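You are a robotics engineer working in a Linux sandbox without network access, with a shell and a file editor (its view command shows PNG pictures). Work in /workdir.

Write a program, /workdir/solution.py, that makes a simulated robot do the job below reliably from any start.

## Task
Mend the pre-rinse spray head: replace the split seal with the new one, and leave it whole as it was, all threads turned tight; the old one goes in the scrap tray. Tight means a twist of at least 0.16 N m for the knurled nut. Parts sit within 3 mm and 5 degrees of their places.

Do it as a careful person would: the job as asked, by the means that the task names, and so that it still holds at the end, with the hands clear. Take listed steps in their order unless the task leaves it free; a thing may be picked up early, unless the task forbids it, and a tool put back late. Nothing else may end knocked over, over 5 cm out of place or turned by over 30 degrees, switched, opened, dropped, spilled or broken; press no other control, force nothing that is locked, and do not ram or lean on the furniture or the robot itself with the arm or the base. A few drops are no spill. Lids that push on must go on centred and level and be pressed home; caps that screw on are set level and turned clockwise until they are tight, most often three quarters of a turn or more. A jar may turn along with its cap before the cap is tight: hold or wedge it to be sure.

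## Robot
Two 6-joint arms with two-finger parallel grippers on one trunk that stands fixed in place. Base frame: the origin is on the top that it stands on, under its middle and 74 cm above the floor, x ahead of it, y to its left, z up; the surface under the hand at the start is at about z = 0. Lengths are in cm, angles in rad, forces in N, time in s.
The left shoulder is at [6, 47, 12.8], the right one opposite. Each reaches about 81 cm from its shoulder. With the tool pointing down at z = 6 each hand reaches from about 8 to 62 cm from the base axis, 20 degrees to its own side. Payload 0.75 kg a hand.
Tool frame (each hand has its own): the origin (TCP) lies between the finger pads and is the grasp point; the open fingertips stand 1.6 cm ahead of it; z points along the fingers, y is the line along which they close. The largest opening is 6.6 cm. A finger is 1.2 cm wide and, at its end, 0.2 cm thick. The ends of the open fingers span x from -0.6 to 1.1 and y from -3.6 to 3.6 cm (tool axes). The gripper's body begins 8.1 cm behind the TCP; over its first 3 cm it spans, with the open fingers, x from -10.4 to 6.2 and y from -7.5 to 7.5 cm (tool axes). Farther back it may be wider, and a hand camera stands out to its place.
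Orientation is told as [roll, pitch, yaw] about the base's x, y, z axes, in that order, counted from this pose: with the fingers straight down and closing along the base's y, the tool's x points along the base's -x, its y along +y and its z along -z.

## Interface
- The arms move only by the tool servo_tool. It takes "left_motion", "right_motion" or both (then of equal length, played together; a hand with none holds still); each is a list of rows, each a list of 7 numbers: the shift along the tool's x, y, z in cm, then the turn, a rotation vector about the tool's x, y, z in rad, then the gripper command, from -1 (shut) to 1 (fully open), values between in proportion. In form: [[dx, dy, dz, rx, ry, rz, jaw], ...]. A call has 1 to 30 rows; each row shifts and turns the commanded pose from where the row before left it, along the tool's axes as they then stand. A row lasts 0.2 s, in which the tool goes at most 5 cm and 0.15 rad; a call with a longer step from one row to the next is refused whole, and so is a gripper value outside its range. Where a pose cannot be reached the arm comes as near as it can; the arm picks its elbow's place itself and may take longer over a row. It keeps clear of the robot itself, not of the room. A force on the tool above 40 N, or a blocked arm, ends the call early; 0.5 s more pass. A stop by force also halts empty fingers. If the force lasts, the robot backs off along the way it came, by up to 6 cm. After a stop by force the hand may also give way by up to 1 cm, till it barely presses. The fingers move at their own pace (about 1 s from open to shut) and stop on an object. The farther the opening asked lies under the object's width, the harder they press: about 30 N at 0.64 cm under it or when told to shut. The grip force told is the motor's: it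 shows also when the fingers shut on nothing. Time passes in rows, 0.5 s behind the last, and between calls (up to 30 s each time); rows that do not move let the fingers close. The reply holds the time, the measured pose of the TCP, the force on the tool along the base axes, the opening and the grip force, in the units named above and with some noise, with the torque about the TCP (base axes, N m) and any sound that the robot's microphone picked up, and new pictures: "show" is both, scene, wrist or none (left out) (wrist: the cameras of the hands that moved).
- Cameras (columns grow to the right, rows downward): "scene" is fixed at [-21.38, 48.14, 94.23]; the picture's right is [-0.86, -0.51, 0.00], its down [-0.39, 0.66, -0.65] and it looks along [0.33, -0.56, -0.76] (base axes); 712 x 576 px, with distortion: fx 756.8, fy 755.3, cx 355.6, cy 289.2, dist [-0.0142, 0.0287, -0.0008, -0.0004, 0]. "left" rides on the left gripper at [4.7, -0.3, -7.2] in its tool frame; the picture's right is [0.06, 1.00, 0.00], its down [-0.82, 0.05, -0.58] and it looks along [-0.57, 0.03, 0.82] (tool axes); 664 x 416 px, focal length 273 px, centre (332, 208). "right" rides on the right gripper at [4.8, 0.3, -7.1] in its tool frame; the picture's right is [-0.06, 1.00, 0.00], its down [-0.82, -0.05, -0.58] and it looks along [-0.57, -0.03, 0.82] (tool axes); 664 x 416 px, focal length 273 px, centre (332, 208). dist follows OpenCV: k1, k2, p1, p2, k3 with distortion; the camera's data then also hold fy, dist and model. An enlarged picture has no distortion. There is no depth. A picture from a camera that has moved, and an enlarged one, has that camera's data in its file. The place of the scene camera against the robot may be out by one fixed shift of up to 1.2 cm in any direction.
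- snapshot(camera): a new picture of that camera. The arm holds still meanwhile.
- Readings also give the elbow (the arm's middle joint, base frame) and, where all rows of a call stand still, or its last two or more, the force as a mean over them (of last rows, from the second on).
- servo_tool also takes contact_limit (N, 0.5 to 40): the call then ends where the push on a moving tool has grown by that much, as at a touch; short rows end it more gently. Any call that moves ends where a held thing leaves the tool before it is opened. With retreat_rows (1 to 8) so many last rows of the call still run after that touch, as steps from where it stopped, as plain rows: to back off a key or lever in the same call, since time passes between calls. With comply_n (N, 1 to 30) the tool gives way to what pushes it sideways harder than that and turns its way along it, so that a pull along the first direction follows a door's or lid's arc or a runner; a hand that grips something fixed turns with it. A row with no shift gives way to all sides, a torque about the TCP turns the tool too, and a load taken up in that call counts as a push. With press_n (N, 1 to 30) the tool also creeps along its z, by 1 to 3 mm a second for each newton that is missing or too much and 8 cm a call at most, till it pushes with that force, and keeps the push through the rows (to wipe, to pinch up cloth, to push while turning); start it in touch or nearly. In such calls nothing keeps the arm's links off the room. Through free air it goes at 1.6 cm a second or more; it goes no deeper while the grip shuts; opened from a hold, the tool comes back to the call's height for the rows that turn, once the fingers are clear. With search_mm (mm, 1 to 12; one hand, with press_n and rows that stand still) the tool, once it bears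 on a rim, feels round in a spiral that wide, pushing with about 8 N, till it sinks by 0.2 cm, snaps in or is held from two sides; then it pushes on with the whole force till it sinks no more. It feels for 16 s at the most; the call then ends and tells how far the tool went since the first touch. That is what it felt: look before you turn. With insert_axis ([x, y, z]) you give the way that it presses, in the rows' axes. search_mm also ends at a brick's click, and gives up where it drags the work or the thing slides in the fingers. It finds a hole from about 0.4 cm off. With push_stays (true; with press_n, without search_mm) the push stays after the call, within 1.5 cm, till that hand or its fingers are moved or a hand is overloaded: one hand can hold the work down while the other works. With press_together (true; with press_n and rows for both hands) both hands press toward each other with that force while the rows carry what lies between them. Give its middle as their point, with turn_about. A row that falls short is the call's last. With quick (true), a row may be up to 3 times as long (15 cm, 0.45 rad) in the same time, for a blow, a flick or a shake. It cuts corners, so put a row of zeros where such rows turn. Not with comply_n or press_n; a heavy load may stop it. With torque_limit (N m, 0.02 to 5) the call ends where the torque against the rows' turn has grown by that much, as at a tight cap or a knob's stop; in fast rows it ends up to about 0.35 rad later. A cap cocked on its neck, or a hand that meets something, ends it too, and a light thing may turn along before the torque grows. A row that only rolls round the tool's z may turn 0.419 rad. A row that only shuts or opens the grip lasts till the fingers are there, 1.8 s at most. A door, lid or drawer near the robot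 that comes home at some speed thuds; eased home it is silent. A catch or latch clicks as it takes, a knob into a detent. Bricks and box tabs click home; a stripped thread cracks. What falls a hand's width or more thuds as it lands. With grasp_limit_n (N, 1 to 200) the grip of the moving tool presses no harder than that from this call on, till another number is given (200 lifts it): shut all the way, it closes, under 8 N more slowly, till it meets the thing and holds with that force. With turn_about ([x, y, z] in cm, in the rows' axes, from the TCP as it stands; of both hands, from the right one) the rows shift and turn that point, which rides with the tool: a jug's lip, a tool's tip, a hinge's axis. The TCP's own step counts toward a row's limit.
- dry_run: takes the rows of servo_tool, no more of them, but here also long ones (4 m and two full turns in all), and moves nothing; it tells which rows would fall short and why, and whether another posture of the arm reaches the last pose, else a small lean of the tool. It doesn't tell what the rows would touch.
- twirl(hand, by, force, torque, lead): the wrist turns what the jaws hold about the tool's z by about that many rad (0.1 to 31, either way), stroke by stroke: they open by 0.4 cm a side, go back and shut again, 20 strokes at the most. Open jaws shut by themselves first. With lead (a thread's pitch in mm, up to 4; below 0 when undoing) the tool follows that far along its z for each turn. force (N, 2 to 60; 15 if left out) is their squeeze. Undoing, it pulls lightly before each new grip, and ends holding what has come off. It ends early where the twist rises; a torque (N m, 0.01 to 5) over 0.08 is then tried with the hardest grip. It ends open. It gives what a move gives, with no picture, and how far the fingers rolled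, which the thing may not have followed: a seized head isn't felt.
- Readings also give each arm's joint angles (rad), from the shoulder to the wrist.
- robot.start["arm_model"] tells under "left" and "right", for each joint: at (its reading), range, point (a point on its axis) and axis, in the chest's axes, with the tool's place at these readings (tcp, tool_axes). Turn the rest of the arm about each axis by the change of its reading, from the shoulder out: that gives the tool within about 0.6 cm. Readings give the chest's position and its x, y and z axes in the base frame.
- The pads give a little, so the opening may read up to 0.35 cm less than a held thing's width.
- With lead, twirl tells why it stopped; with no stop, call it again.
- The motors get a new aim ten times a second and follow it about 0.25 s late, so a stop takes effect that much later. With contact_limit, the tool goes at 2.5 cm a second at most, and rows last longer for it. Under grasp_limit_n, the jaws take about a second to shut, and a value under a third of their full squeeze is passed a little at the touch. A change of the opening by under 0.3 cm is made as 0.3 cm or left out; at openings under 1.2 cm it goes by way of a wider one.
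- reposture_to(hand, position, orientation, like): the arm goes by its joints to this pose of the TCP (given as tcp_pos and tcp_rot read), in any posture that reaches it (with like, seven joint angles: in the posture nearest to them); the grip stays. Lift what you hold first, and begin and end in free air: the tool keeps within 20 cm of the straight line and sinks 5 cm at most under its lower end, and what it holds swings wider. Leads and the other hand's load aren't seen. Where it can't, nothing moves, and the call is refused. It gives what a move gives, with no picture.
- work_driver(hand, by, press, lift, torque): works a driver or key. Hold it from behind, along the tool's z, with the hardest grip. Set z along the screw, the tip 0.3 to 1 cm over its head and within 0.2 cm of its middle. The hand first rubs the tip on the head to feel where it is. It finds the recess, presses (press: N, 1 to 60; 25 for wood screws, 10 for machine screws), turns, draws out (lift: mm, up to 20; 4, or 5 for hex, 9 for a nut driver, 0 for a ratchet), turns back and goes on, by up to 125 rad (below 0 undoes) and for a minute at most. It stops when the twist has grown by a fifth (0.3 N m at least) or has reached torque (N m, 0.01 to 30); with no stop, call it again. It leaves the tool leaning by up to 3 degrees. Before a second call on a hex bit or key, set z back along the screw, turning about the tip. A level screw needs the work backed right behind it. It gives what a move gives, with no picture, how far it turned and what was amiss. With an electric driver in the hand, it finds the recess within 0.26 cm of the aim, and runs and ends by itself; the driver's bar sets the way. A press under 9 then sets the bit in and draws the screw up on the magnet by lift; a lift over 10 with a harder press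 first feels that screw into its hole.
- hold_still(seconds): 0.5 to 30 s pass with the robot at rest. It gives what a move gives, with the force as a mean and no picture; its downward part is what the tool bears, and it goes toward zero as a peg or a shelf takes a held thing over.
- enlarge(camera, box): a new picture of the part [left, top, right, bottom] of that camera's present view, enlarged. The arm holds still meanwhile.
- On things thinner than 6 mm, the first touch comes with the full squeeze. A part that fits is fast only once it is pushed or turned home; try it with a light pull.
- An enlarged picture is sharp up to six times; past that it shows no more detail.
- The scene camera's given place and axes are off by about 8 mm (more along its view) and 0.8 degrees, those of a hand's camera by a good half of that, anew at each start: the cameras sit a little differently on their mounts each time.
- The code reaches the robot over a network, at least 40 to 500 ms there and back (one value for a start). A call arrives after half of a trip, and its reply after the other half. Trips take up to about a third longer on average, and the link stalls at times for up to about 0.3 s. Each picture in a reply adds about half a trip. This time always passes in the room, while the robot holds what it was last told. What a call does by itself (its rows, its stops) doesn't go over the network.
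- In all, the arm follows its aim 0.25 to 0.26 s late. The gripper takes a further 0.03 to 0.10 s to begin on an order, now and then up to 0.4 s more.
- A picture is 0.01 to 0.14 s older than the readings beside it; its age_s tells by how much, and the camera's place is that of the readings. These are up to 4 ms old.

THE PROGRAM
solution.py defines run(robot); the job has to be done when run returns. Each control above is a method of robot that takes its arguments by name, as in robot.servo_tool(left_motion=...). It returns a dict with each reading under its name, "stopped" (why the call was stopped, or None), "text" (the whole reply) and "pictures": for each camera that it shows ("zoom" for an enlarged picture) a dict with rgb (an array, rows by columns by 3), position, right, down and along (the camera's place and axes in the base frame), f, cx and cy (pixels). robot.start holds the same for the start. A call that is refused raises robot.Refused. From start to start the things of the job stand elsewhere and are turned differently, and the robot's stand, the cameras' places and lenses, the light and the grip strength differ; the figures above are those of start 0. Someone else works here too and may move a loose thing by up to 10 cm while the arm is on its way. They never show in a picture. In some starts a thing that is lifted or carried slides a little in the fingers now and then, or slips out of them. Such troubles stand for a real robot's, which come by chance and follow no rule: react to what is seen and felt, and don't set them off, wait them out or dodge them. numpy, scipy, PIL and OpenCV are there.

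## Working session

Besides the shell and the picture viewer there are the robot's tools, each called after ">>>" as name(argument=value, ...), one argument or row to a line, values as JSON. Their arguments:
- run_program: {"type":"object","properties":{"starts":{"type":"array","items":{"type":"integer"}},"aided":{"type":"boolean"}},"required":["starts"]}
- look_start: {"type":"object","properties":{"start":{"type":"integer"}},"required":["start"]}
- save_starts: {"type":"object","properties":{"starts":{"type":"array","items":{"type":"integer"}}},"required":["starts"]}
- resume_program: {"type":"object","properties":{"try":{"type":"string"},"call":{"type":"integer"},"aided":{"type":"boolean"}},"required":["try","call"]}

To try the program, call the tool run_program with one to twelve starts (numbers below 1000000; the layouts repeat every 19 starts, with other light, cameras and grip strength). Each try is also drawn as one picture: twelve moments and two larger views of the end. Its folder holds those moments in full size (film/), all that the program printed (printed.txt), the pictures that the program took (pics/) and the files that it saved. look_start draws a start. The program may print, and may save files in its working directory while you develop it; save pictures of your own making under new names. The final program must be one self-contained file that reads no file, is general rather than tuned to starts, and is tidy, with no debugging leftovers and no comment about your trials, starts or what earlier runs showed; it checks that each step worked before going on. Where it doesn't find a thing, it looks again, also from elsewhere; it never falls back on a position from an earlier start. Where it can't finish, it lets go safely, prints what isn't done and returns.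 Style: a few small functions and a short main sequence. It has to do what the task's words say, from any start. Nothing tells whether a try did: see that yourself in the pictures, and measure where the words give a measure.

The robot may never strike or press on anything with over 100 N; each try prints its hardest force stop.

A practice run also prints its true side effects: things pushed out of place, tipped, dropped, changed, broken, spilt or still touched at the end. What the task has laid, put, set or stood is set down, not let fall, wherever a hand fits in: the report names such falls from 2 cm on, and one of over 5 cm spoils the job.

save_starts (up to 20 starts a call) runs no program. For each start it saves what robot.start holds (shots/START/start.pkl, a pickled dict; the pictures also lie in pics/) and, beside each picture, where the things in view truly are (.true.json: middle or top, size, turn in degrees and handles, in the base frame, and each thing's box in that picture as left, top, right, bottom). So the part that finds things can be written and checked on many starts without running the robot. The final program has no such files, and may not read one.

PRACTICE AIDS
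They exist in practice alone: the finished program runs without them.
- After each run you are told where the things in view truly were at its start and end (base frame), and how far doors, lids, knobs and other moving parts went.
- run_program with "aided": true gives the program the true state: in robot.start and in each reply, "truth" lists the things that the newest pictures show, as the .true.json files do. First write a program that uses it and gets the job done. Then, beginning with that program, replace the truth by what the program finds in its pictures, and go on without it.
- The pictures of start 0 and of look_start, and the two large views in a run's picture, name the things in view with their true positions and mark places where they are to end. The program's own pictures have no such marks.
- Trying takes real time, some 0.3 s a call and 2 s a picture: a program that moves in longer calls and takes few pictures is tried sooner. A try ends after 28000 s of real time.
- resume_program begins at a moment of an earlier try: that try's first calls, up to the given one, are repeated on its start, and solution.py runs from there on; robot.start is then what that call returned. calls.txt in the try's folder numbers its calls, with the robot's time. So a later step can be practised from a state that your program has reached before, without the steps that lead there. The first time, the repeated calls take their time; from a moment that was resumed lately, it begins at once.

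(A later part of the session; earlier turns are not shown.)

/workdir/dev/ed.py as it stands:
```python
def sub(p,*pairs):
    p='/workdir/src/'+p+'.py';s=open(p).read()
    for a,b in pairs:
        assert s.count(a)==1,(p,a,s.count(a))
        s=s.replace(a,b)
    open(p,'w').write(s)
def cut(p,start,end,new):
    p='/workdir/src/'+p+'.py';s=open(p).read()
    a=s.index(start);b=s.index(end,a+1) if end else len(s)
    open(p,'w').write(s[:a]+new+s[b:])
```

>>> run_program(
  starts=[255,256,257,258,259,260,261,262,263,264,265,266],
  aided=false,
)

```text
start 255: the program ran to its end; ended at 990 s after 738 calls; force stops 0; side effects: none; picture: runs/096_start255/film.png
truly, at the start (base frame, cm): new seal middle [29.5, -17.4, 0.5], turned 41.0 degrees; spray face middle [27.5, -8.0, 8.4], turned -90.0 degrees; bumper ring middle [27.5, -8.0, 7.7], turned -90.0 degrees; knurled nut middle [27.5, -8.0, 9.9], turned -90.0 degrees; spray scrap top [35.7, 22.9, 0.4], turned -97.0 degrees; scrap tray middle [35.7, 22.9, 1.3], turned -97.0 degrees; leaflet middle [66.7, 0.0, 13.3], turned -93.0 degrees
truly, at the end (base frame, cm): spray face middle [27.5, -8.0, 8.4], turned -93.0 degrees; bumper ring middle [27.5, -8.0, 7.7], turned -90.0 degrees; knurled nut middle [27.5, -8.0, 9.9], turned 107.0 degrees; split seal middle [35.5, 22.9, 0.9], turned -76.0 degrees; spray scrap top [35.7, 22.9, 0.4], turned -97.0 degrees; scrap tray middle [35.7, 22.9, 1.3], turned -97.0 degrees
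The spray head is mended.

start 256: the program ran to its end; ended at 1055 s after 763 calls; force stops 0; side effects: none; picture: runs/096_start256/film.png
truly, at the start (base frame, cm): new seal middle [30.3, -14.0, 0.5], turned 179.0 degrees; spray face middle [27.5, -3.0, 8.4], turned -90.0 degrees; bumper ring middle [27.5, -3.0, 7.7], turned -90.0 degrees; knurled nut middle [27.5, -3.0, 9.9], turned -90.0 degrees; spray scrap top [18.2, 11.6, 0.4], turned -53.0 degrees; scrap tray middle [18.2, 11.6, 1.3], turned -53.0 degrees; leaflet middle [58.4, 5.7, 13.3], turned -102.0 degrees
truly, at the end (base frame, cm): spray face middle [27.5, -3.0, 8.4], turned -80.0 degrees; bumper ring middle [27.5, -3.0, 7.7], turned -103.0 degrees; knurled nut middle [27.5, -3.0, 9.9], turned 85.0 degrees; split seal middle [18.0, 11.6, 0.9], turned -78.0 degrees; spray scrap top [18.2, 11.6, 0.4], turned -53.0 degrees
The spray head is mended.

start 257: the program ran to its end; ended at 1070 s after 774 calls; force stops 0; side effects: none; picture: runs/096_start257/film.png
truly, at the start (base frame, cm): new seal middle [15.8, -15.7, 0.5], turned -110.0 degrees; spray face middle [22.5, -13.0, 8.4], turned -90.0 degrees; bumper ring middle [22.5, -13.0, 7.7], turned -90.0 degrees; knurled nut middle [22.5, -13.0, 9.9], turned -90.0 degrees; spray scrap top [16.1, 6.0, 0.4], turned -91.0 degrees; leaflet middle [48.2, -1.4, 13.3], turned -72.0 degrees
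truly, at the end (base frame, cm): spray face middle [22.5, -13.1, 8.4], turned -91.0 degrees; bumper ring middle [22.5, -13.0, 7.7], turned -89.0 degrees; knurled nut middle [22.5, -13.0, 9.9], turned 61.0 degrees; split seal middle [16.1, 6.0, 0.9], turned -77.0 degrees; spray scrap top [16.1, 6.0, 0.4], turned -91.0 degrees; tap spares box middle [61.5, -59.0, 5.0], turned -95.0 degrees
The spray head is mended.

start 258: the program ran to its end; ended at 1085 s after 763 calls; force stops 0; side effects: none; picture: runs/096_start258/film.png
truly, at the start (base frame, cm): new seal middle [23.6, -19.6, 0.5], turned -61.0 degrees; spray face middle [12.5, -3.0, 8.4], turned -90.0 degrees; bumper ring middle [12.5, -3.0, 7.7], turned -90.0 degrees; knurled nut middle [12.5, -3.0, 9.9], turned -90.0 degrees; spray scrap top [7.9, 26.0, 0.4], turned -105.0 degrees; leaflet middle [51.1, -8.9, 13.3], turned -93.0 degrees; scrap tray middle [7.9, 26.0, 1.3], turned -105.0 degrees; tap spares box middle [51.5, -49.0, 5.0], turned -95.0 degrees
truly, at the end (base frame, cm): spray face middle [12.6, -3.0, 8.4], turned -96.0 degrees; bumper ring middle [12.5, -3.0, 7.7], turned -93.0 degrees; knurled nut middle [12.5, -3.0, 9.9], turned 78.0 degrees; split seal middle [7.9, 26.2, 0.9], turned -105.0 degrees; spray scrap top [7.9, 26.0, 0.4], turned -105.0 degrees; tap spares box middle [51.5, -49.0, 5.0], turned -95.0 degrees; scrap tray middle [7.9, 26.0, 1.3], turned -105.0 degrees
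Again, since the split seal slipped out of the fingers.
The spray head is mended.

start 259: the program ran to its end; ended at 991 s after 774 calls; force stops 0; side effects: none; picture: runs/096_start259/film.png
truly, at the start (base frame, cm): new seal middle [20.1, -10.7, 0.5], turned -40.0 degrees; spray face middle [27.5, -13.0, 8.4], turned -90.0 degrees; bumper ring middle [27.5, -13.0, 7.7], turned -90.0 degrees; knurled nut middle [27.5, -13.0, 9.9], turned -90.0 degrees; spray scrap top [24.1, 15.1, 0.4], turned -77.0 degrees; scrap tray middle [24.1, 15.1, 1.3], turned -77.0 degrees; leaflet middle [60.9, -7.3, 13.3], turned -96.0 degrees
truly, at the end (base frame, cm): spray face middle [27.5, -13.0, 8.4], turned -101.0 degrees; bumper ring middle [27.5, -13.0, 7.7], turned -89.0 degrees; knurled nut middle [27.5, -13.0, 9.9], turned 76.0 degrees; split seal middle [24.1, 15.2, 0.9], turned -89.0 degrees; spray scrap top [24.1, 15.1, 0.4], turned -77.0 degrees; scrap tray middle [24.1, 15.1, 1.3], turned -77.0 degrees
The spray head is mended.

start 260: the program ran to its end; ended at 995 s after 708 calls; force stops 0; side effects: none; picture: runs/096_start260/film.png
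truly, at the start (base frame, cm): new seal middle [13.5, -11.2, 0.5], turned -158.0 degrees; spray face middle [32.5, -8.0, 8.4], turned -90.0 degrees; bumper ring middle [32.5, -8.0, 7.7], turned -90.0 degrees; knurled nut middle [32.5, -8.0, 9.9], turned -90.0 degrees; spray scrap top [22.9, 5.4, 0.4], turned -120.0 degrees; scrap tray middle [22.9, 5.4, 1.3], turned -120.0 degrees; leaflet middle [59.5, -14.4, 13.3], turned -107.0 degrees
truly, at the end (base frame, cm): spray face middle [32.5, -8.1, 8.4], turned -93.0 degrees; bumper ring middle [32.5, -8.0, 7.7], turned -90.0 degrees; knurled nut middle [32.5, -8.0, 9.9], turned 91.0 degrees; split seal middle [22.8, 5.5, 0.9], turned -89.0 degrees; spray scrap top [22.9, 5.4, 0.4], turned -120.0 degrees
The spray head is mended.

start 261: the program ran to its end; ended at 910 s after 724 calls; force stops 0; side effects: none; picture: runs/096_start261/film.png
truly, at the start (base frame, cm): new seal middle [12.6, -9.2, 0.5], turned 152.0 degrees; spray face middle [22.5, 2.0, 8.4], turned -90.0 degrees; bumper ring middle [22.5, 2.0, 7.7], turned -90.0 degrees; knurled nut middle [22.5, 2.0, 9.9], turned -90.0 degrees; spray scrap top [19.7, 31.0, 0.4], turned -116.0 degrees; scrap tray middle [19.7, 31.0, 1.3], turned -116.0 degrees; tap spares box middle [61.5, -44.0, 5.0], turned -95.0 degrees; leaflet middle [56.7, 3.6, 13.3], turned -87.0 degrees
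truly, at the end (base frame, cm): spray face middle [22.5, 2.0, 8.4], turned -95.0 degrees; bumper ring middle [22.5, 2.0, 7.7], turned -105.0 degrees; knurled nut middle [22.5, 2.0, 9.9], turned 104.0 degrees; split seal middle [19.5, 31.0, 0.9], turned -102.0 degrees; spray scrap top [19.7, 31.0, 0.4], turned -116.0 degrees; scrap tray middle [19.7, 31.0, 1.3], turned -116.0 degrees; tap spares box middle [61.5, -44.0, 5.0], turned -95.0 degrees
The spray head is mended.

start 262: the program ran to its end; ended at 982 s after 728 calls; force stops 0; side effects: none; picture: runs/096_start262/film.png
truly, at the start (base frame, cm): new seal middle [12.0, -19.2, 0.5], turned -101.0 degrees; spray face middle [17.5, -8.0, 8.4], turned -90.0 degrees; bumper ring middle [17.5, -8.0, 7.7], turned -90.0 degrees; knurled nut middle [17.5, -8.0, 9.9], turned -90.0 degrees; spray scrap top [24.5, 8.8, 0.4], turned -62.0 degrees; scrap tray middle [24.5, 8.8, 1.3], turned -62.0 degrees; leaflet middle [52.5, -15.8, 13.3], turned -105.0 degrees
truly, at the end (base frame, cm): spray face middle [17.5, -8.1, 8.4], turned -92.0 degrees; bumper ring middle [17.5, -8.0, 7.7], turned -90.0 degrees; knurled nut middle [17.5, -8.0, 9.9], turned 98.0 degrees; split seal middle [24.4, 8.8, 0.9], turned -75.0 degrees; spray scrap top [24.5, 8.8, 0.4], turned -62.0 degrees; tap spares box middle [56.5, -54.0, 5.0], turned -95.0 degrees
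The spray head is mended.

start 263: the program ran to its end; ended at 954 s after 830 calls; force stops 0; side effects: none; picture: runs/096_start263/film.png
truly, at the start (base frame, cm): new seal middle [33.6, 8.1, 0.5], turned 70.0 degrees; spray face middle [22.5, 2.0, 8.4], turned -90.0 degrees; bumper ring middle [22.5, 2.0, 7.7], turned -90.0 degrees; knurled nut middle [22.5, 2.0, 9.9], turned -90.0 degrees; spray scrap top [10.4, 15.5, 0.4], turned -88.0 degrees; scrap tray middle [10.4, 15.5, 1.3], turned -88.0 degrees; leaflet middle [59.7, 12.5, 13.3], turned -97.0 degrees
truly, at the end (base frame, cm): spray face middle [22.6, 1.9, 8.4], turned -92.0 degrees; bumper ring middle [22.5, 2.0, 7.7], turned -15.0 degrees; knurled nut middle [22.5, 2.0, 9.9], turned 105.0 degrees; split seal middle [10.3, 15.5, 0.9], turned -103.0 degrees; spray scrap top [10.4, 15.5, 0.4], turned -88.0 degrees; tap spares box middle [61.5, -44.0, 5.0], turned -95.0 degrees
Again, since the bumper ring slipped out of the fingers.
The spray head is mended.

start 264: the program ran to its end; ended at 918 s after 768 calls; force stops 0; side effects: none; picture: runs/096_start264/film.png
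truly, at the start (base frame, cm): new seal middle [7.6, -13.5, 0.5], turned 163.0 degrees; spray face middle [12.5, 7.0, 8.4], turned -90.0 degrees; bumper ring middle [12.5, 7.0, 7.7], turned -90.0 degrees; knurled nut middle [12.5, 7.0, 9.9], turned -90.0 degrees; spray scrap top [11.9, 25.7, 0.4], turned -106.0 degrees; leaflet middle [44.4, 13.4, 13.3], turned -104.0 degrees; tap spares box middle [51.5, -39.0, 5.0], turned -95.0 degrees; scrap tray middle [11.9, 25.7, 1.3], turned -106.0 degrees
truly, at the end (base frame, cm): spray face middle [12.5, 7.0, 8.4], turned -93.0 degrees; bumper ring middle [12.5, 7.0, 7.7], turned -90.0 degrees; knurled nut middle [12.5, 7.0, 9.9], turned 97.0 degrees; split seal middle [11.9, 25.9, 0.9], turned -77.0 degrees; spray scrap top [11.9, 25.7, 0.4], turned -106.0 degrees; tap spares box middle [51.5, -39.0, 5.0], turned -95.0 degrees; scrap tray middle [11.9, 25.7, 1.3], turned -106.0 degrees; leaflet middle [44.4, 13.4, 13.3], turned -104.0 degrees
The spray head is mended.

start 265: the program ran to its end; ended at 1053 s after 751 calls; force stops 0; side effects: none; picture: runs/096_start265/film.png
truly, at the start (base frame, cm): new seal middle [16.0, -20.8, 0.5], turned 78.0 degrees; spray face middle [22.5, -13.0, 8.4], turned -90.0 degrees; bumper ring middle [22.5, -13.0, 7.7], turned -90.0 degrees; knurled nut middle [22.5, -13.0, 9.9], turned -90.0 degrees; spray scrap top [20.6, 10.9, 0.4], turned -56.0 degrees; tap spares box middle [61.5, -59.0, 5.0], turned -95.0 degrees
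truly, at the end (base frame, cm): spray face middle [22.5, -13.0, 8.4], turned -96.0 degrees; bumper ring middle [22.5, -13.0, 7.7], turned -80.0 degrees; knurled nut middle [22.5, -13.0, 9.9], turned 97.0 degrees; split seal middle [20.3, 10.9, 0.9], turned -85.0 degrees; spray scrap top [20.6, 10.9, 0.4], turned -56.0 degrees; tap spares box middle [61.5, -59.0, 5.0], turned -95.0 degrees
The spray head is mended.

start 266: the program ran to its end; ended at 996 s after 766 calls; force stops 0; side effects: none; picture: runs/096_start266/film.png
truly, at the start (base frame, cm): new seal middle [6.5, -14.9, 0.5], turned -117.0 degrees; spray face middle [17.5, -8.0, 8.4], turned -90.0 degrees; bumper ring middle [17.5, -8.0, 7.7], turned -90.0 degrees; knurled nut middle [17.5, -8.0, 9.9], turned -90.0 degrees; spray scrap top [15.1, 6.9, 0.4], turned -110.0 degrees; leaflet middle [53.6, -8.1, 13.3], turned -86.0 degrees; tap spares box middle [56.5, -54.0, 5.0], turned -95.0 degrees
truly, at the end (base frame, cm): spray face middle [17.4, -8.0, 8.4], turned -48.0 degrees; bumper ring middle [17.5, -8.0, 7.7], turned -89.0 degrees; knurled nut middle [17.5, -8.0, 9.9], turned 96.0 degrees; split seal middle [15.1, 6.8, 0.9], turned -18.0 degrees; spray scrap top [15.1, 6.9, 0.4], turned -110.0 degrees; tap spares box middle [56.5, -54.0, 5.0], turned -95.0 degrees
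Again, since the spray face wasn't where it was last seen.
The spray head is mended.
```

View /workdir/runs/096_start263/film.png

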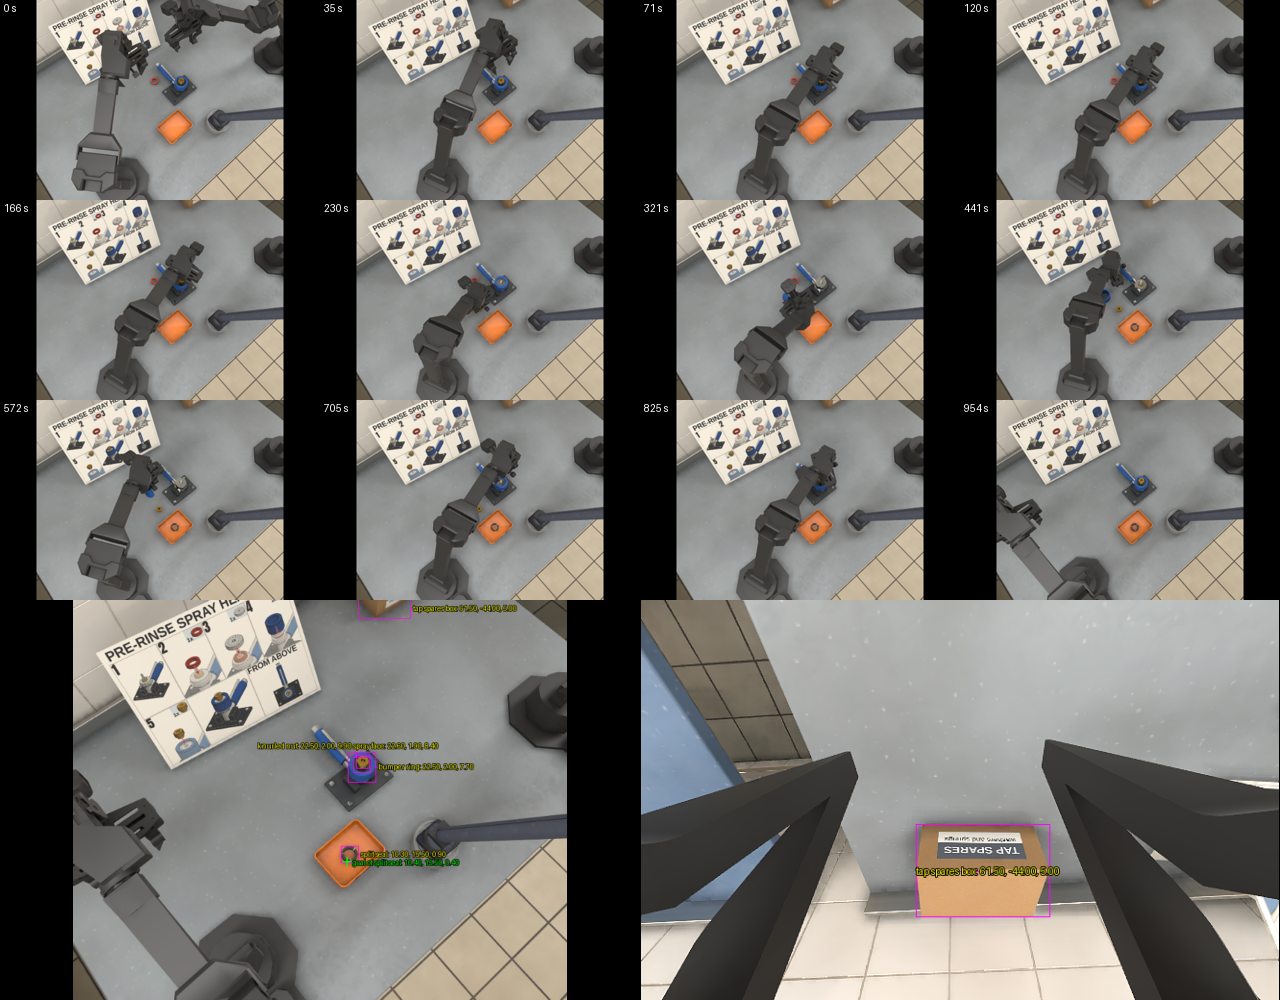

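>>> run_program(
  starts=[50021,61132,72243,83354,94465,105576,216687,327798,438809,549910,650121,761232],
  aided=false,
)

```text
start 50021: the program ran to its end; ended at 878 s after 761 calls; force stops 0; side effects: none; picture: runs/097_start50021/film.png
truly, at the start (base frame, cm): new seal middle [13.5, -11.2, 0.5], turned -158.0 degrees; spray face middle [32.5, -8.0, 8.4], turned -90.0 degrees; bumper ring middle [32.5, -8.0, 7.7], turned -90.0 degrees; knurled nut middle [32.5, -8.0, 9.9], turned -90.0 degrees; spray scrap top [22.9, 5.4, 0.4], turned -120.0 degrees; scrap tray middle [22.9, 5.4, 1.3], turned -120.0 degrees; leaflet middle [59.5, -14.4, 13.3], turned -107.0 degrees
truly, at the end (base frame, cm): spray face middle [32.5, -8.0, 8.4], turned -94.0 degrees; bumper ring middle [32.5, -8.0, 7.7], turned -89.0 degrees; knurled nut middle [32.5, -8.0, 9.9], turned 100.0 degrees; split seal middle [22.8, 5.4, 0.9], turned -105.0 degrees; spray scrap top [22.9, 5.4, 0.4], turned -120.0 degrees
Again, since the spray face is no longer under the hand.
The spray head is mended.

start 61132: the program ran to its end; ended at 976 s after 790 calls; force stops 0; side effects: none; picture: runs/097_start61132/film.png
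truly, at the start (base frame, cm): new seal middle [30.3, -14.0, 0.5], turned 179.0 degrees; spray face middle [27.5, -3.0, 8.4], turned -90.0 degrees; bumper ring middle [27.5, -3.0, 7.7], turned -90.0 degrees; knurled nut middle [27.5, -3.0, 9.9], turned -90.0 degrees; spray scrap top [18.2, 11.6, 0.4], turned -53.0 degrees; leaflet middle [58.4, 5.7, 13.3], turned -102.0 degrees; scrap tray middle [18.2, 11.6, 1.3], turned -53.0 degrees
truly, at the end (base frame, cm): spray face middle [27.5, -3.1, 8.4], turned -93.0 degrees; bumper ring middle [27.5, -3.0, 7.7], turned -90.0 degrees; knurled nut middle [27.5, -3.0, 9.9], turned -127.0 degrees; split seal middle [18.0, 11.6, 0.9], turned -99.0 degrees; spray scrap top [18.2, 11.6, 0.4], turned -53.0 degrees
Again, since the new seal is no longer under the hand.
Again, since the knurled nut slipped out of the fingers.
Again, since the knurled nut wasn't where it was last seen.
The spray head is mended.

start 72243: the program ran to its end; ended at 885 s after 720 calls; force stops 0; side effects: none; picture: runs/097_start72243/film.png
truly, at the start (base frame, cm): new seal middle [11.9, -28.9, 0.5], turned 62.0 degrees; spray face middle [12.5, -8.0, 8.4], turned -90.0 degrees; bumper ring middle [12.5, -8.0, 7.7], turned -90.0 degrees; knurled nut middle [12.5, -8.0, 9.9], turned -90.0 degrees; spray scrap top [15.2, 8.3, 0.4], turned -104.0 degrees; leaflet middle [47.4, -4.0, 13.3], turned -106.0 degrees; tap spares box middle [51.5, -54.0, 5.0], turned -95.0 degrees
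truly, at the end (base frame, cm): spray face middle [12.5, -8.0, 8.4], turned -93.0 degrees; bumper ring middle [12.5, -8.0, 7.7], turned -90.0 degrees; knurled nut middle [12.5, -8.0, 9.9], turned 84.0 degrees; split seal middle [15.1, 8.4, 0.9], turned 4.0 degrees; spray scrap top [15.2, 8.3, 0.4], turned -104.0 degrees; tap spares box middle [51.5, -54.0, 5.0], turned -95.0 degrees
The spray head is mended.

start 83354: the program ran to its end; ended at 805 s after 678 calls; force stops 0; side effects: none; picture: runs/097_start83354/film.png
truly, at the start (base frame, cm): new seal middle [10.2, -14.7, 0.5], turned 115.0 degrees; spray face middle [12.5, 7.0, 8.4], turned -90.0 degrees; bumper ring middle [12.5, 7.0, 7.7], turned -90.0 degrees; knurled nut middle [12.5, 7.0, 9.9], turned -90.0 degrees; spray scrap top [3.6, 24.9, 0.4], turned -74.0 degrees; tap spares box middle [51.5, -39.0, 5.0], turned -95.0 degrees
truly, at the end (base frame, cm): spray face middle [12.5, 7.0, 8.4], turned -97.0 degrees; bumper ring middle [12.5, 7.0, 7.7], turned -89.0 degrees; knurled nut middle [12.5, 7.0, 9.9], turned 105.0 degrees; split seal middle [3.6, 24.9, 0.9], turned -105.0 degrees; spray scrap top [3.6, 24.9, 0.4], turned -74.0 degrees; tap spares box middle [51.5, -39.0, 5.0], turned -95.0 degrees; scrap tray middle [3.6, 24.9, 1.3], turned -74.0 degrees
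The spray head is mended.

start 94465: the program ran to its end; ended at 900 s after 767 calls; force stops 0; side effects: none; picture: runs/097_start94465/film.png
truly, at the start (base frame, cm): new seal middle [33.6, 8.1, 0.5], turned 70.0 degrees; spray face middle [22.5, 2.0, 8.4], turned -90.0 degrees; bumper ring middle [22.5, 2.0, 7.7], turned -90.0 degrees; knurled nut middle [22.5, 2.0, 9.9], turned -90.0 degrees; spray scrap top [10.4, 15.5, 0.4], turned -88.0 degrees; scrap tray middle [10.4, 15.5, 1.3], turned -88.0 degrees; leaflet middle [59.7, 12.5, 13.3], turned -97.0 degrees; tap spares box middle [61.5, -44.0, 5.0], turned -95.0 degrees
truly, at the end (base frame, cm): spray face middle [22.6, 2.0, 8.4], turned -94.0 degrees; bumper ring middle [22.5, 2.0, 7.7], turned -75.0 degrees; knurled nut middle [22.5, 2.0, 9.9], turned 80.0 degrees; split seal middle [10.3, 15.4, 0.9], turned -92.0 degrees; spray scrap top [10.4, 15.5, 0.4], turned -88.0 degrees; tap spares box middle [61.5, -44.0, 5.0], turned -95.0 degrees
Again, since the fingers shut to 0.0 cm, not on the spray face.
The spray head is mended.

start 105576: the program ran to its end; ended at 1176 s after 915 calls; force stops 0; side effects: none; picture: runs/097_start105576/film.png
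truly, at the start (base frame, cm): new seal middle [20.1, -10.7, 0.5], turned -40.0 degrees; spray face middle [27.5, -13.0, 8.4], turned -90.0 degrees; bumper ring middle [27.5, -13.0, 7.7], turned -90.0 degrees; knurled nut middle [27.5, -13.0, 9.9], turned -90.0 degrees; spray scrap top [24.1, 15.1, 0.4], turned -77.0 degrees; scrap tray middle [24.1, 15.1, 1.3], turned -77.0 degrees; leaflet middle [60.9, -7.3, 13.3], turned -96.0 degrees
truly, at the end (base frame, cm): spray face middle [27.5, -13.1, 8.4], turned -94.0 degrees; bumper ring middle [27.5, -13.0, 7.7], turned -88.0 degrees; knurled nut middle [27.5, -13.0, 9.9], turned -39.0 degrees; split seal middle [24.0, 15.2, 0.9], turned -105.0 degrees; spray scrap top [24.1, 15.1, 0.4], turned -77.0 degrees; scrap tray middle [24.1, 15.1, 1.3], turned -77.0 degrees
Again, since the spray face slipped out of the fingers.
Again, since the knurled nut slipped out of the fingers.
The spray head is mended.

start 216687: the program ran to its end; ended at 950 s after 706 calls; force stops 0; side effects: none; picture: runs/097_start216687/film.png
truly, at the start (base frame, cm): new seal middle [23.6, -19.6, 0.5], turned -61.0 degrees; spray face middle [12.5, -3.0, 8.4], turned -90.0 degrees; bumper ring middle [12.5, -3.0, 7.7], turned -90.0 degrees; knurled nut middle [12.5, -3.0, 9.9], turned -90.0 degrees; spray scrap top [7.9, 26.0, 0.4], turned -105.0 degrees; leaflet middle [51.1, -8.9, 13.3], turned -92.0 degrees; scrap tray middle [7.9, 26.0, 1.3], turned -105.0 degrees
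truly, at the end (base frame, cm): spray face middle [12.4, -3.0, 8.4], turned -90.0 degrees; bumper ring middle [12.5, -3.0, 7.7], turned -88.0 degrees; knurled nut middle [12.5, -3.0, 9.9], turned 79.0 degrees; split seal middle [7.9, 26.0, 0.9], turned -76.0 degrees; spray scrap top [7.9, 26.0, 0.4], turned -105.0 degrees; tap spares box middle [51.5, -49.0, 5.0], turned -95.0 degrees; scrap tray middle [7.9, 26.0, 1.3], turned -105.0 degrees
The spray head is mended.

start 327798: the program ran to its end; ended at 1246 s after 850 calls; force stops 0; side effects: none; picture: runs/097_start327798/film.png
truly, at the start (base frame, cm): new seal middle [15.8, -15.7, 0.5], turned -110.0 degrees; spray face middle [22.5, -13.0, 8.4], turned -90.0 degrees; bumper ring middle [22.5, -13.0, 7.7], turned -90.0 degrees; knurled nut middle [22.5, -13.0, 9.9], turned -90.0 degrees; spray scrap top [16.1, 6.0, 0.4], turned -91.0 degrees; leaflet middle [48.2, -1.4, 13.3], turned -72.0 degrees
truly, at the end (base frame, cm): spray face middle [22.5, -13.1, 8.4], turned -96.0 degrees; bumper ring middle [22.5, -13.0, 7.7], turned -91.0 degrees; knurled nut middle [22.5, -13.0, 9.9], turned 67.0 degrees; split seal middle [15.9, 5.9, 0.9], turned -74.0 degrees; spray scrap top [16.1, 6.0, 0.4], turned -91.0 degrees; tap spares box middle [61.5, -59.0, 5.0], turned -95.0 degrees
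Again, since the split seal slipped out of the fingers.
Again, since the split seal is no longer under the hand.
The spray head is mended.

start 438809: the program ran to its end; ended at 949 s after 724 calls; force stops 0; side effects: none; picture: runs/097_start438809/film.png
truly, at the start (base frame, cm): new seal middle [30.7, -15.0, 0.5], turned 177.0 degrees; spray face middle [22.5, 7.0, 8.4], turned -90.0 degrees; bumper ring middle [22.5, 7.0, 7.7], turned -90.0 degrees; knurled nut middle [22.5, 7.0, 9.9], turned -90.0 degrees; spray scrap top [27.4, 20.9, 0.4], turned -109.0 degrees; scrap tray middle [27.4, 20.9, 1.3], turned -109.0 degrees; leaflet middle [55.2, -4.3, 13.3], turned -99.0 degrees
truly, at the end (base frame, cm): spray face middle [22.5, 7.0, 8.4], turned -95.0 degrees; bumper ring middle [22.5, 7.0, 7.7], turned -93.0 degrees; knurled nut middle [22.5, 7.0, 9.9], turned 78.0 degrees; split seal middle [27.2, 21.0, 0.9], turned -84.0 degrees; spray scrap top [27.4, 20.9, 0.4], turned -109.0 degrees; scrap tray middle [27.4, 20.9, 1.3], turned -109.0 degrees; tap spares box middle [61.5, -39.0, 5.0], turned -95.0 degrees
The spray head is mended.

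start 549910: the program ran to its end; ended at 1153 s after 924 calls; force stops 0; side effects: none; picture: runs/097_start549910/film.png
truly, at the start (base frame, cm): new seal middle [20.1, -10.7, 0.5], turned -40.0 degrees; spray face middle [27.5, -13.0, 8.4], turned -90.0 degrees; bumper ring middle [27.5, -13.0, 7.7], turned -90.0 degrees; knurled nut middle [27.5, -13.0, 9.9], turned -90.0 degrees; spray scrap top [24.1, 15.1, 0.4], turned -77.0 degrees; scrap tray middle [24.1, 15.1, 1.3], turned -77.0 degrees; leaflet middle [60.9, -7.3, 13.3], turned -96.0 degrees
truly, at the end (base frame, cm): spray face middle [27.6, -13.0, 8.4], turned -94.0 degrees; bumper ring middle [27.5, -13.0, 7.7], turned -96.0 degrees; knurled nut middle [27.5, -13.0, 9.9], turned 86.0 degrees; split seal middle [23.9, 15.1, 0.9], turned 71.0 degrees; spray scrap top [24.1, 15.1, 0.4], turned -77.0 degrees; scrap tray middle [24.1, 15.1, 1.3], turned -77.0 degrees
Again, since the split seal slipped out of the fingers.
Again, since the fingers shut to 2.3 cm, not on the split seal.
Again, since the split seal is no longer under the hand.
Again, since the split seal is no longer under the hand.
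Again, since the split seal is no longer under the hand.
Again, since the split seal wasn't where it was last seen.
Again, since the split seal wasn't where it was last seen.
The spray head is mended.

start 650121: the program ran to its end; ended at 1086 s after 747 calls; force stops 0; side effects: none; picture: runs/097_start650121/film.png
truly, at the start (base frame, cm): new seal middle [7.6, -13.5, 0.5], turned 163.0 degrees; spray face middle [12.5, 7.0, 8.4], turned -90.0 degrees; bumper ring middle [12.5, 7.0, 7.7], turned -90.0 degrees; knurled nut middle [12.5, 7.0, 9.9], turned -90.0 degrees; spray scrap top [11.9, 25.7, 0.4], turned -106.0 degrees; leaflet middle [44.4, 13.4, 13.3], turned -104.0 degrees; tap spares box middle [51.5, -39.0, 5.0], turned -95.0 degrees; scrap tray middle [11.9, 25.7, 1.3], turned -106.0 degrees
truly, at the end (base frame, cm): spray face middle [12.5, 7.1, 8.4], turned -92.0 degrees; bumper ring middle [12.5, 7.0, 7.7], turned -93.0 degrees; knurled nut middle [12.5, 7.0, 9.9], turned 80.0 degrees; split seal middle [11.9, 25.8, 0.9], turned -89.0 degrees; spray scrap top [11.9, 25.7, 0.4], turned -106.0 degrees; tap spares box middle [51.5, -39.0, 5.0], turned -95.0 degrees; scrap tray middle [11.9, 25.7, 1.3], turned -106.0 degrees; leaflet middle [44.4, 13.4, 13.3], turned -104.0 degrees
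The spray head is mended.

start 761232: the program ran to its end; ended at 977 s after 717 calls; force stops 0; side effects: none; picture: runs/097_start761232/film.png
truly, at the start (base frame, cm): new seal middle [33.6, 8.1, 0.5], turned 70.0 degrees; spray face middle [22.5, 2.0, 8.4], turned -90.0 degrees; bumper ring middle [22.5, 2.0, 7.7], turned -90.0 degrees; knurled nut middle [22.5, 2.0, 9.9], turned -90.0 degrees; spray scrap top [10.4, 15.5, 0.4], turned -88.0 degrees; leaflet middle [59.7, 12.5, 13.3], turned -97.0 degrees; scrap tray middle [10.4, 15.5, 1.3], turned -88.0 degrees
truly, at the end (base frame, cm): spray face middle [22.6, 2.0, 8.4], turned -92.0 degrees; bumper ring middle [22.5, 2.0, 7.7], turned -91.0 degrees; knurled nut middle [22.5, 2.0, 9.9], turned 79.0 degrees; split seal middle [10.3, 15.7, 0.9], turned -78.0 degrees; spray scrap top [10.4, 15.5, 0.4], turned -88.0 degrees; tap spares box middle [61.5, -44.0, 5.0], turned -95.0 degrees
The spray head is mended.
```

```bash
cd /workdir && d=runs/097_start549910; ls $d/pics/*.png | awk -F/ '{print $4}' | awk -F_ '$1>300 && $1<620' | tr '\n' ' '; echo; cat dev/tile.py | head -20
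```

```text
303_right.png 305_right.png 307_right.png 328_right.png 331_right.png 333_right.png 351_right.png 356_right.png 362_right.png 367_right.png 374_right.png 377_right.png 382_right.png 386_right.png 389_right.png 393_right.png 396_right.png 401_right.png 406_right.png 410_right.png 412_right.png 432_right.png 458_left.png 463_left.png 466_left.png 483_left.png 485_left.png 486_left.png 501_left.png 502_left.png 511_right.png 518_right.png 522_right.png 538_right.png 557_right.png 561_right.png 563_right.png 579_right.png 582_right.png 594_right.png 
import sys,cv2,numpy as np,os
def tile(files,cols=2,out='/workdir/dev/t.png',scale=1.0):
    ims=[]
    for f in files:
        i=cv2.imread(f) if isinstance(f,str) else f
        if scale!=1: i=cv2.resize(i,None,fx=scale,fy=scale,interpolation=cv2.INTER_AREA)
        if isinstance(f,str): cv2.putText(i,os.path.basename(f),(5,15),0,0.5,(0,255,255),1)
        ims.append(i)
    H=max(i.shape[0] for i in ims);W=max(i.shape[1] for i in ims)
    rows=-(-len(ims)//cols)
    o=np.zeros((rows*H,cols*W,3),np.uint8)
    for k,i in enumerate(ims): o[k//cols*H:k//cols*H+i.shape[0],k%cols*W:k%cols*W+i.shape[1]]=i
    cv2.imwrite(out,o)
if __name__=='__main__':
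    tile(sys.argv[3:],int(sys.argv[1]),scale=float(sys.argv[2]))
```

View /workdir/runs/097_start549910/film.png

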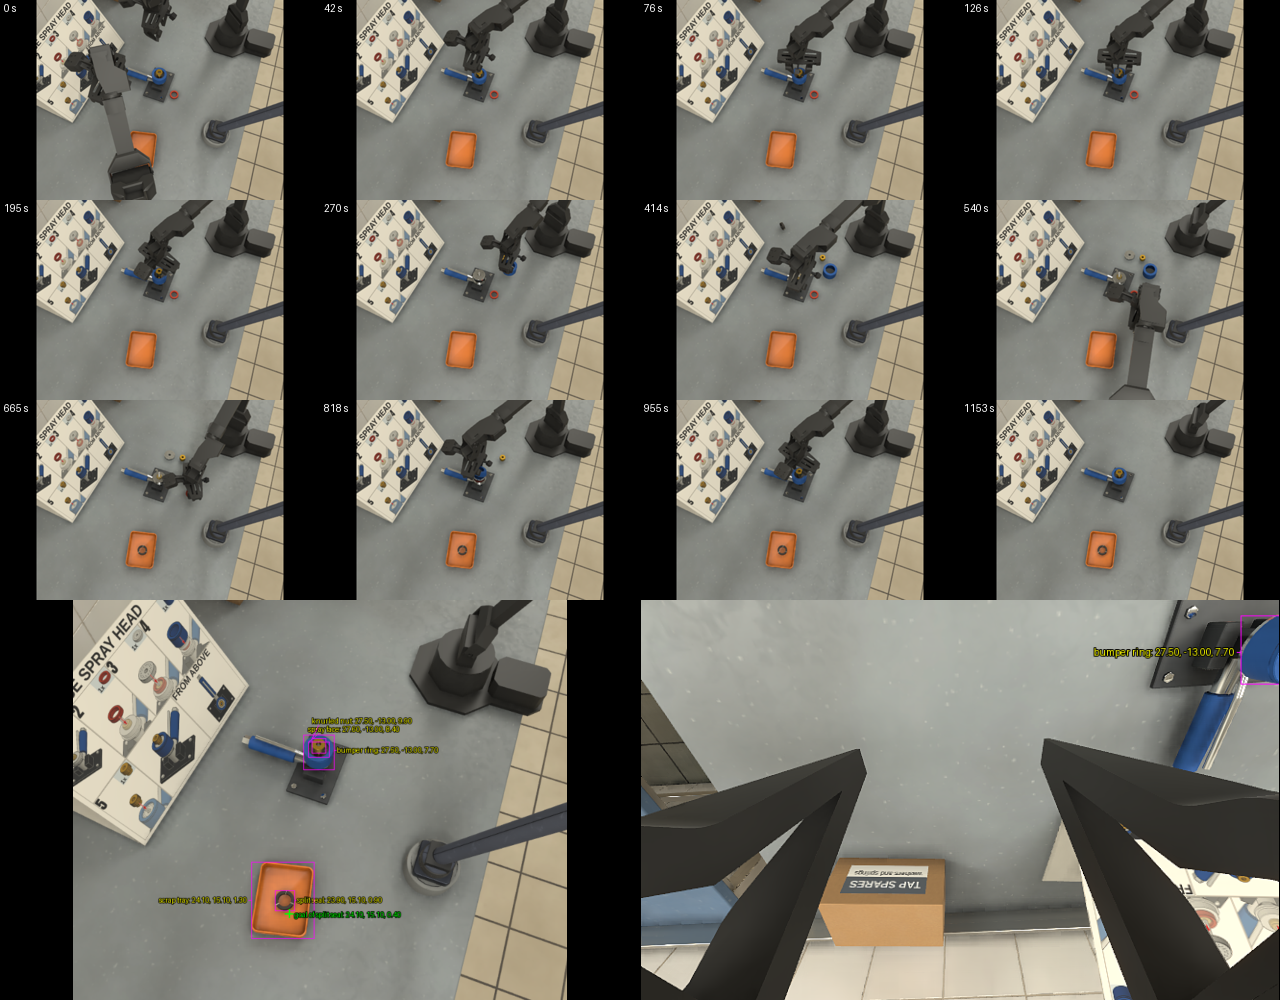

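```bash
cd /workdir && d=runs/097_start549910/pics; python3 dev/tile.py 4 0.55 $(for n in 328 331 333 351 356 362 367 374 377 382 386 389 393 396 401 406; do echo $d/${n}_right.png; done)
```

```text
(no output)
```

View /workdir/dev/t.png

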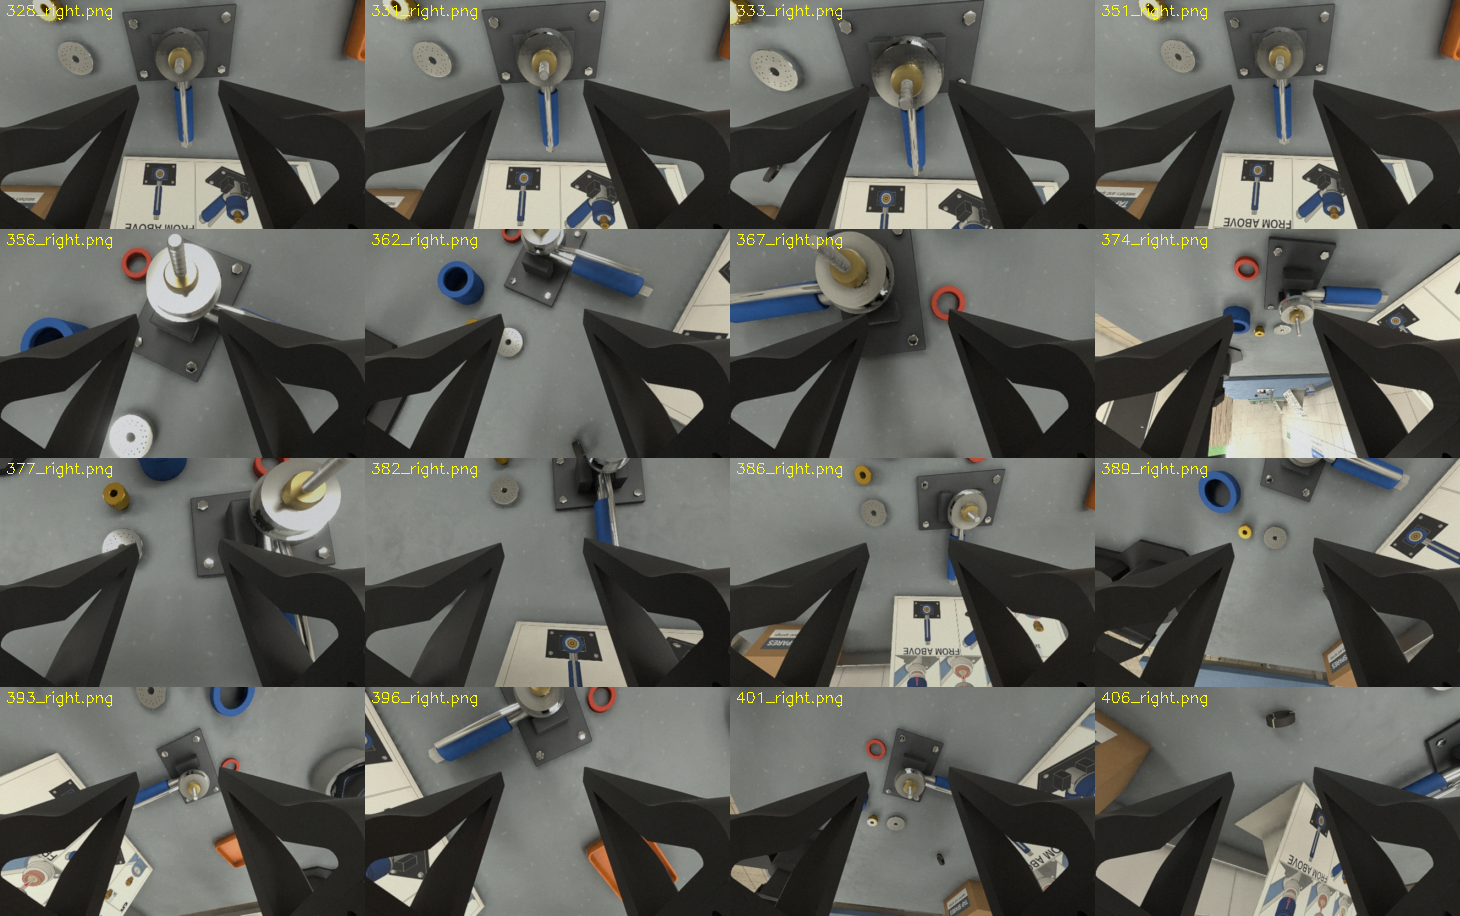

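```bash
cd /workdir && python3 - <<'E'
import sys; sys.path.insert(0,'/workdir/dev')
from ed import sub
sub('d_bench',('''    for _ in range(12):
        try:
            return step(*things)''','''    for _ in range(20):
        try:
            return step(*things)'''))
E
dev/mk final && cp solution.py final_candidate4.py && diff final_candidate3.py solution.py
```

```text
1247 solution.py
1224c1224
<     for _ in range(12):
---
>     for _ in range(20):
```

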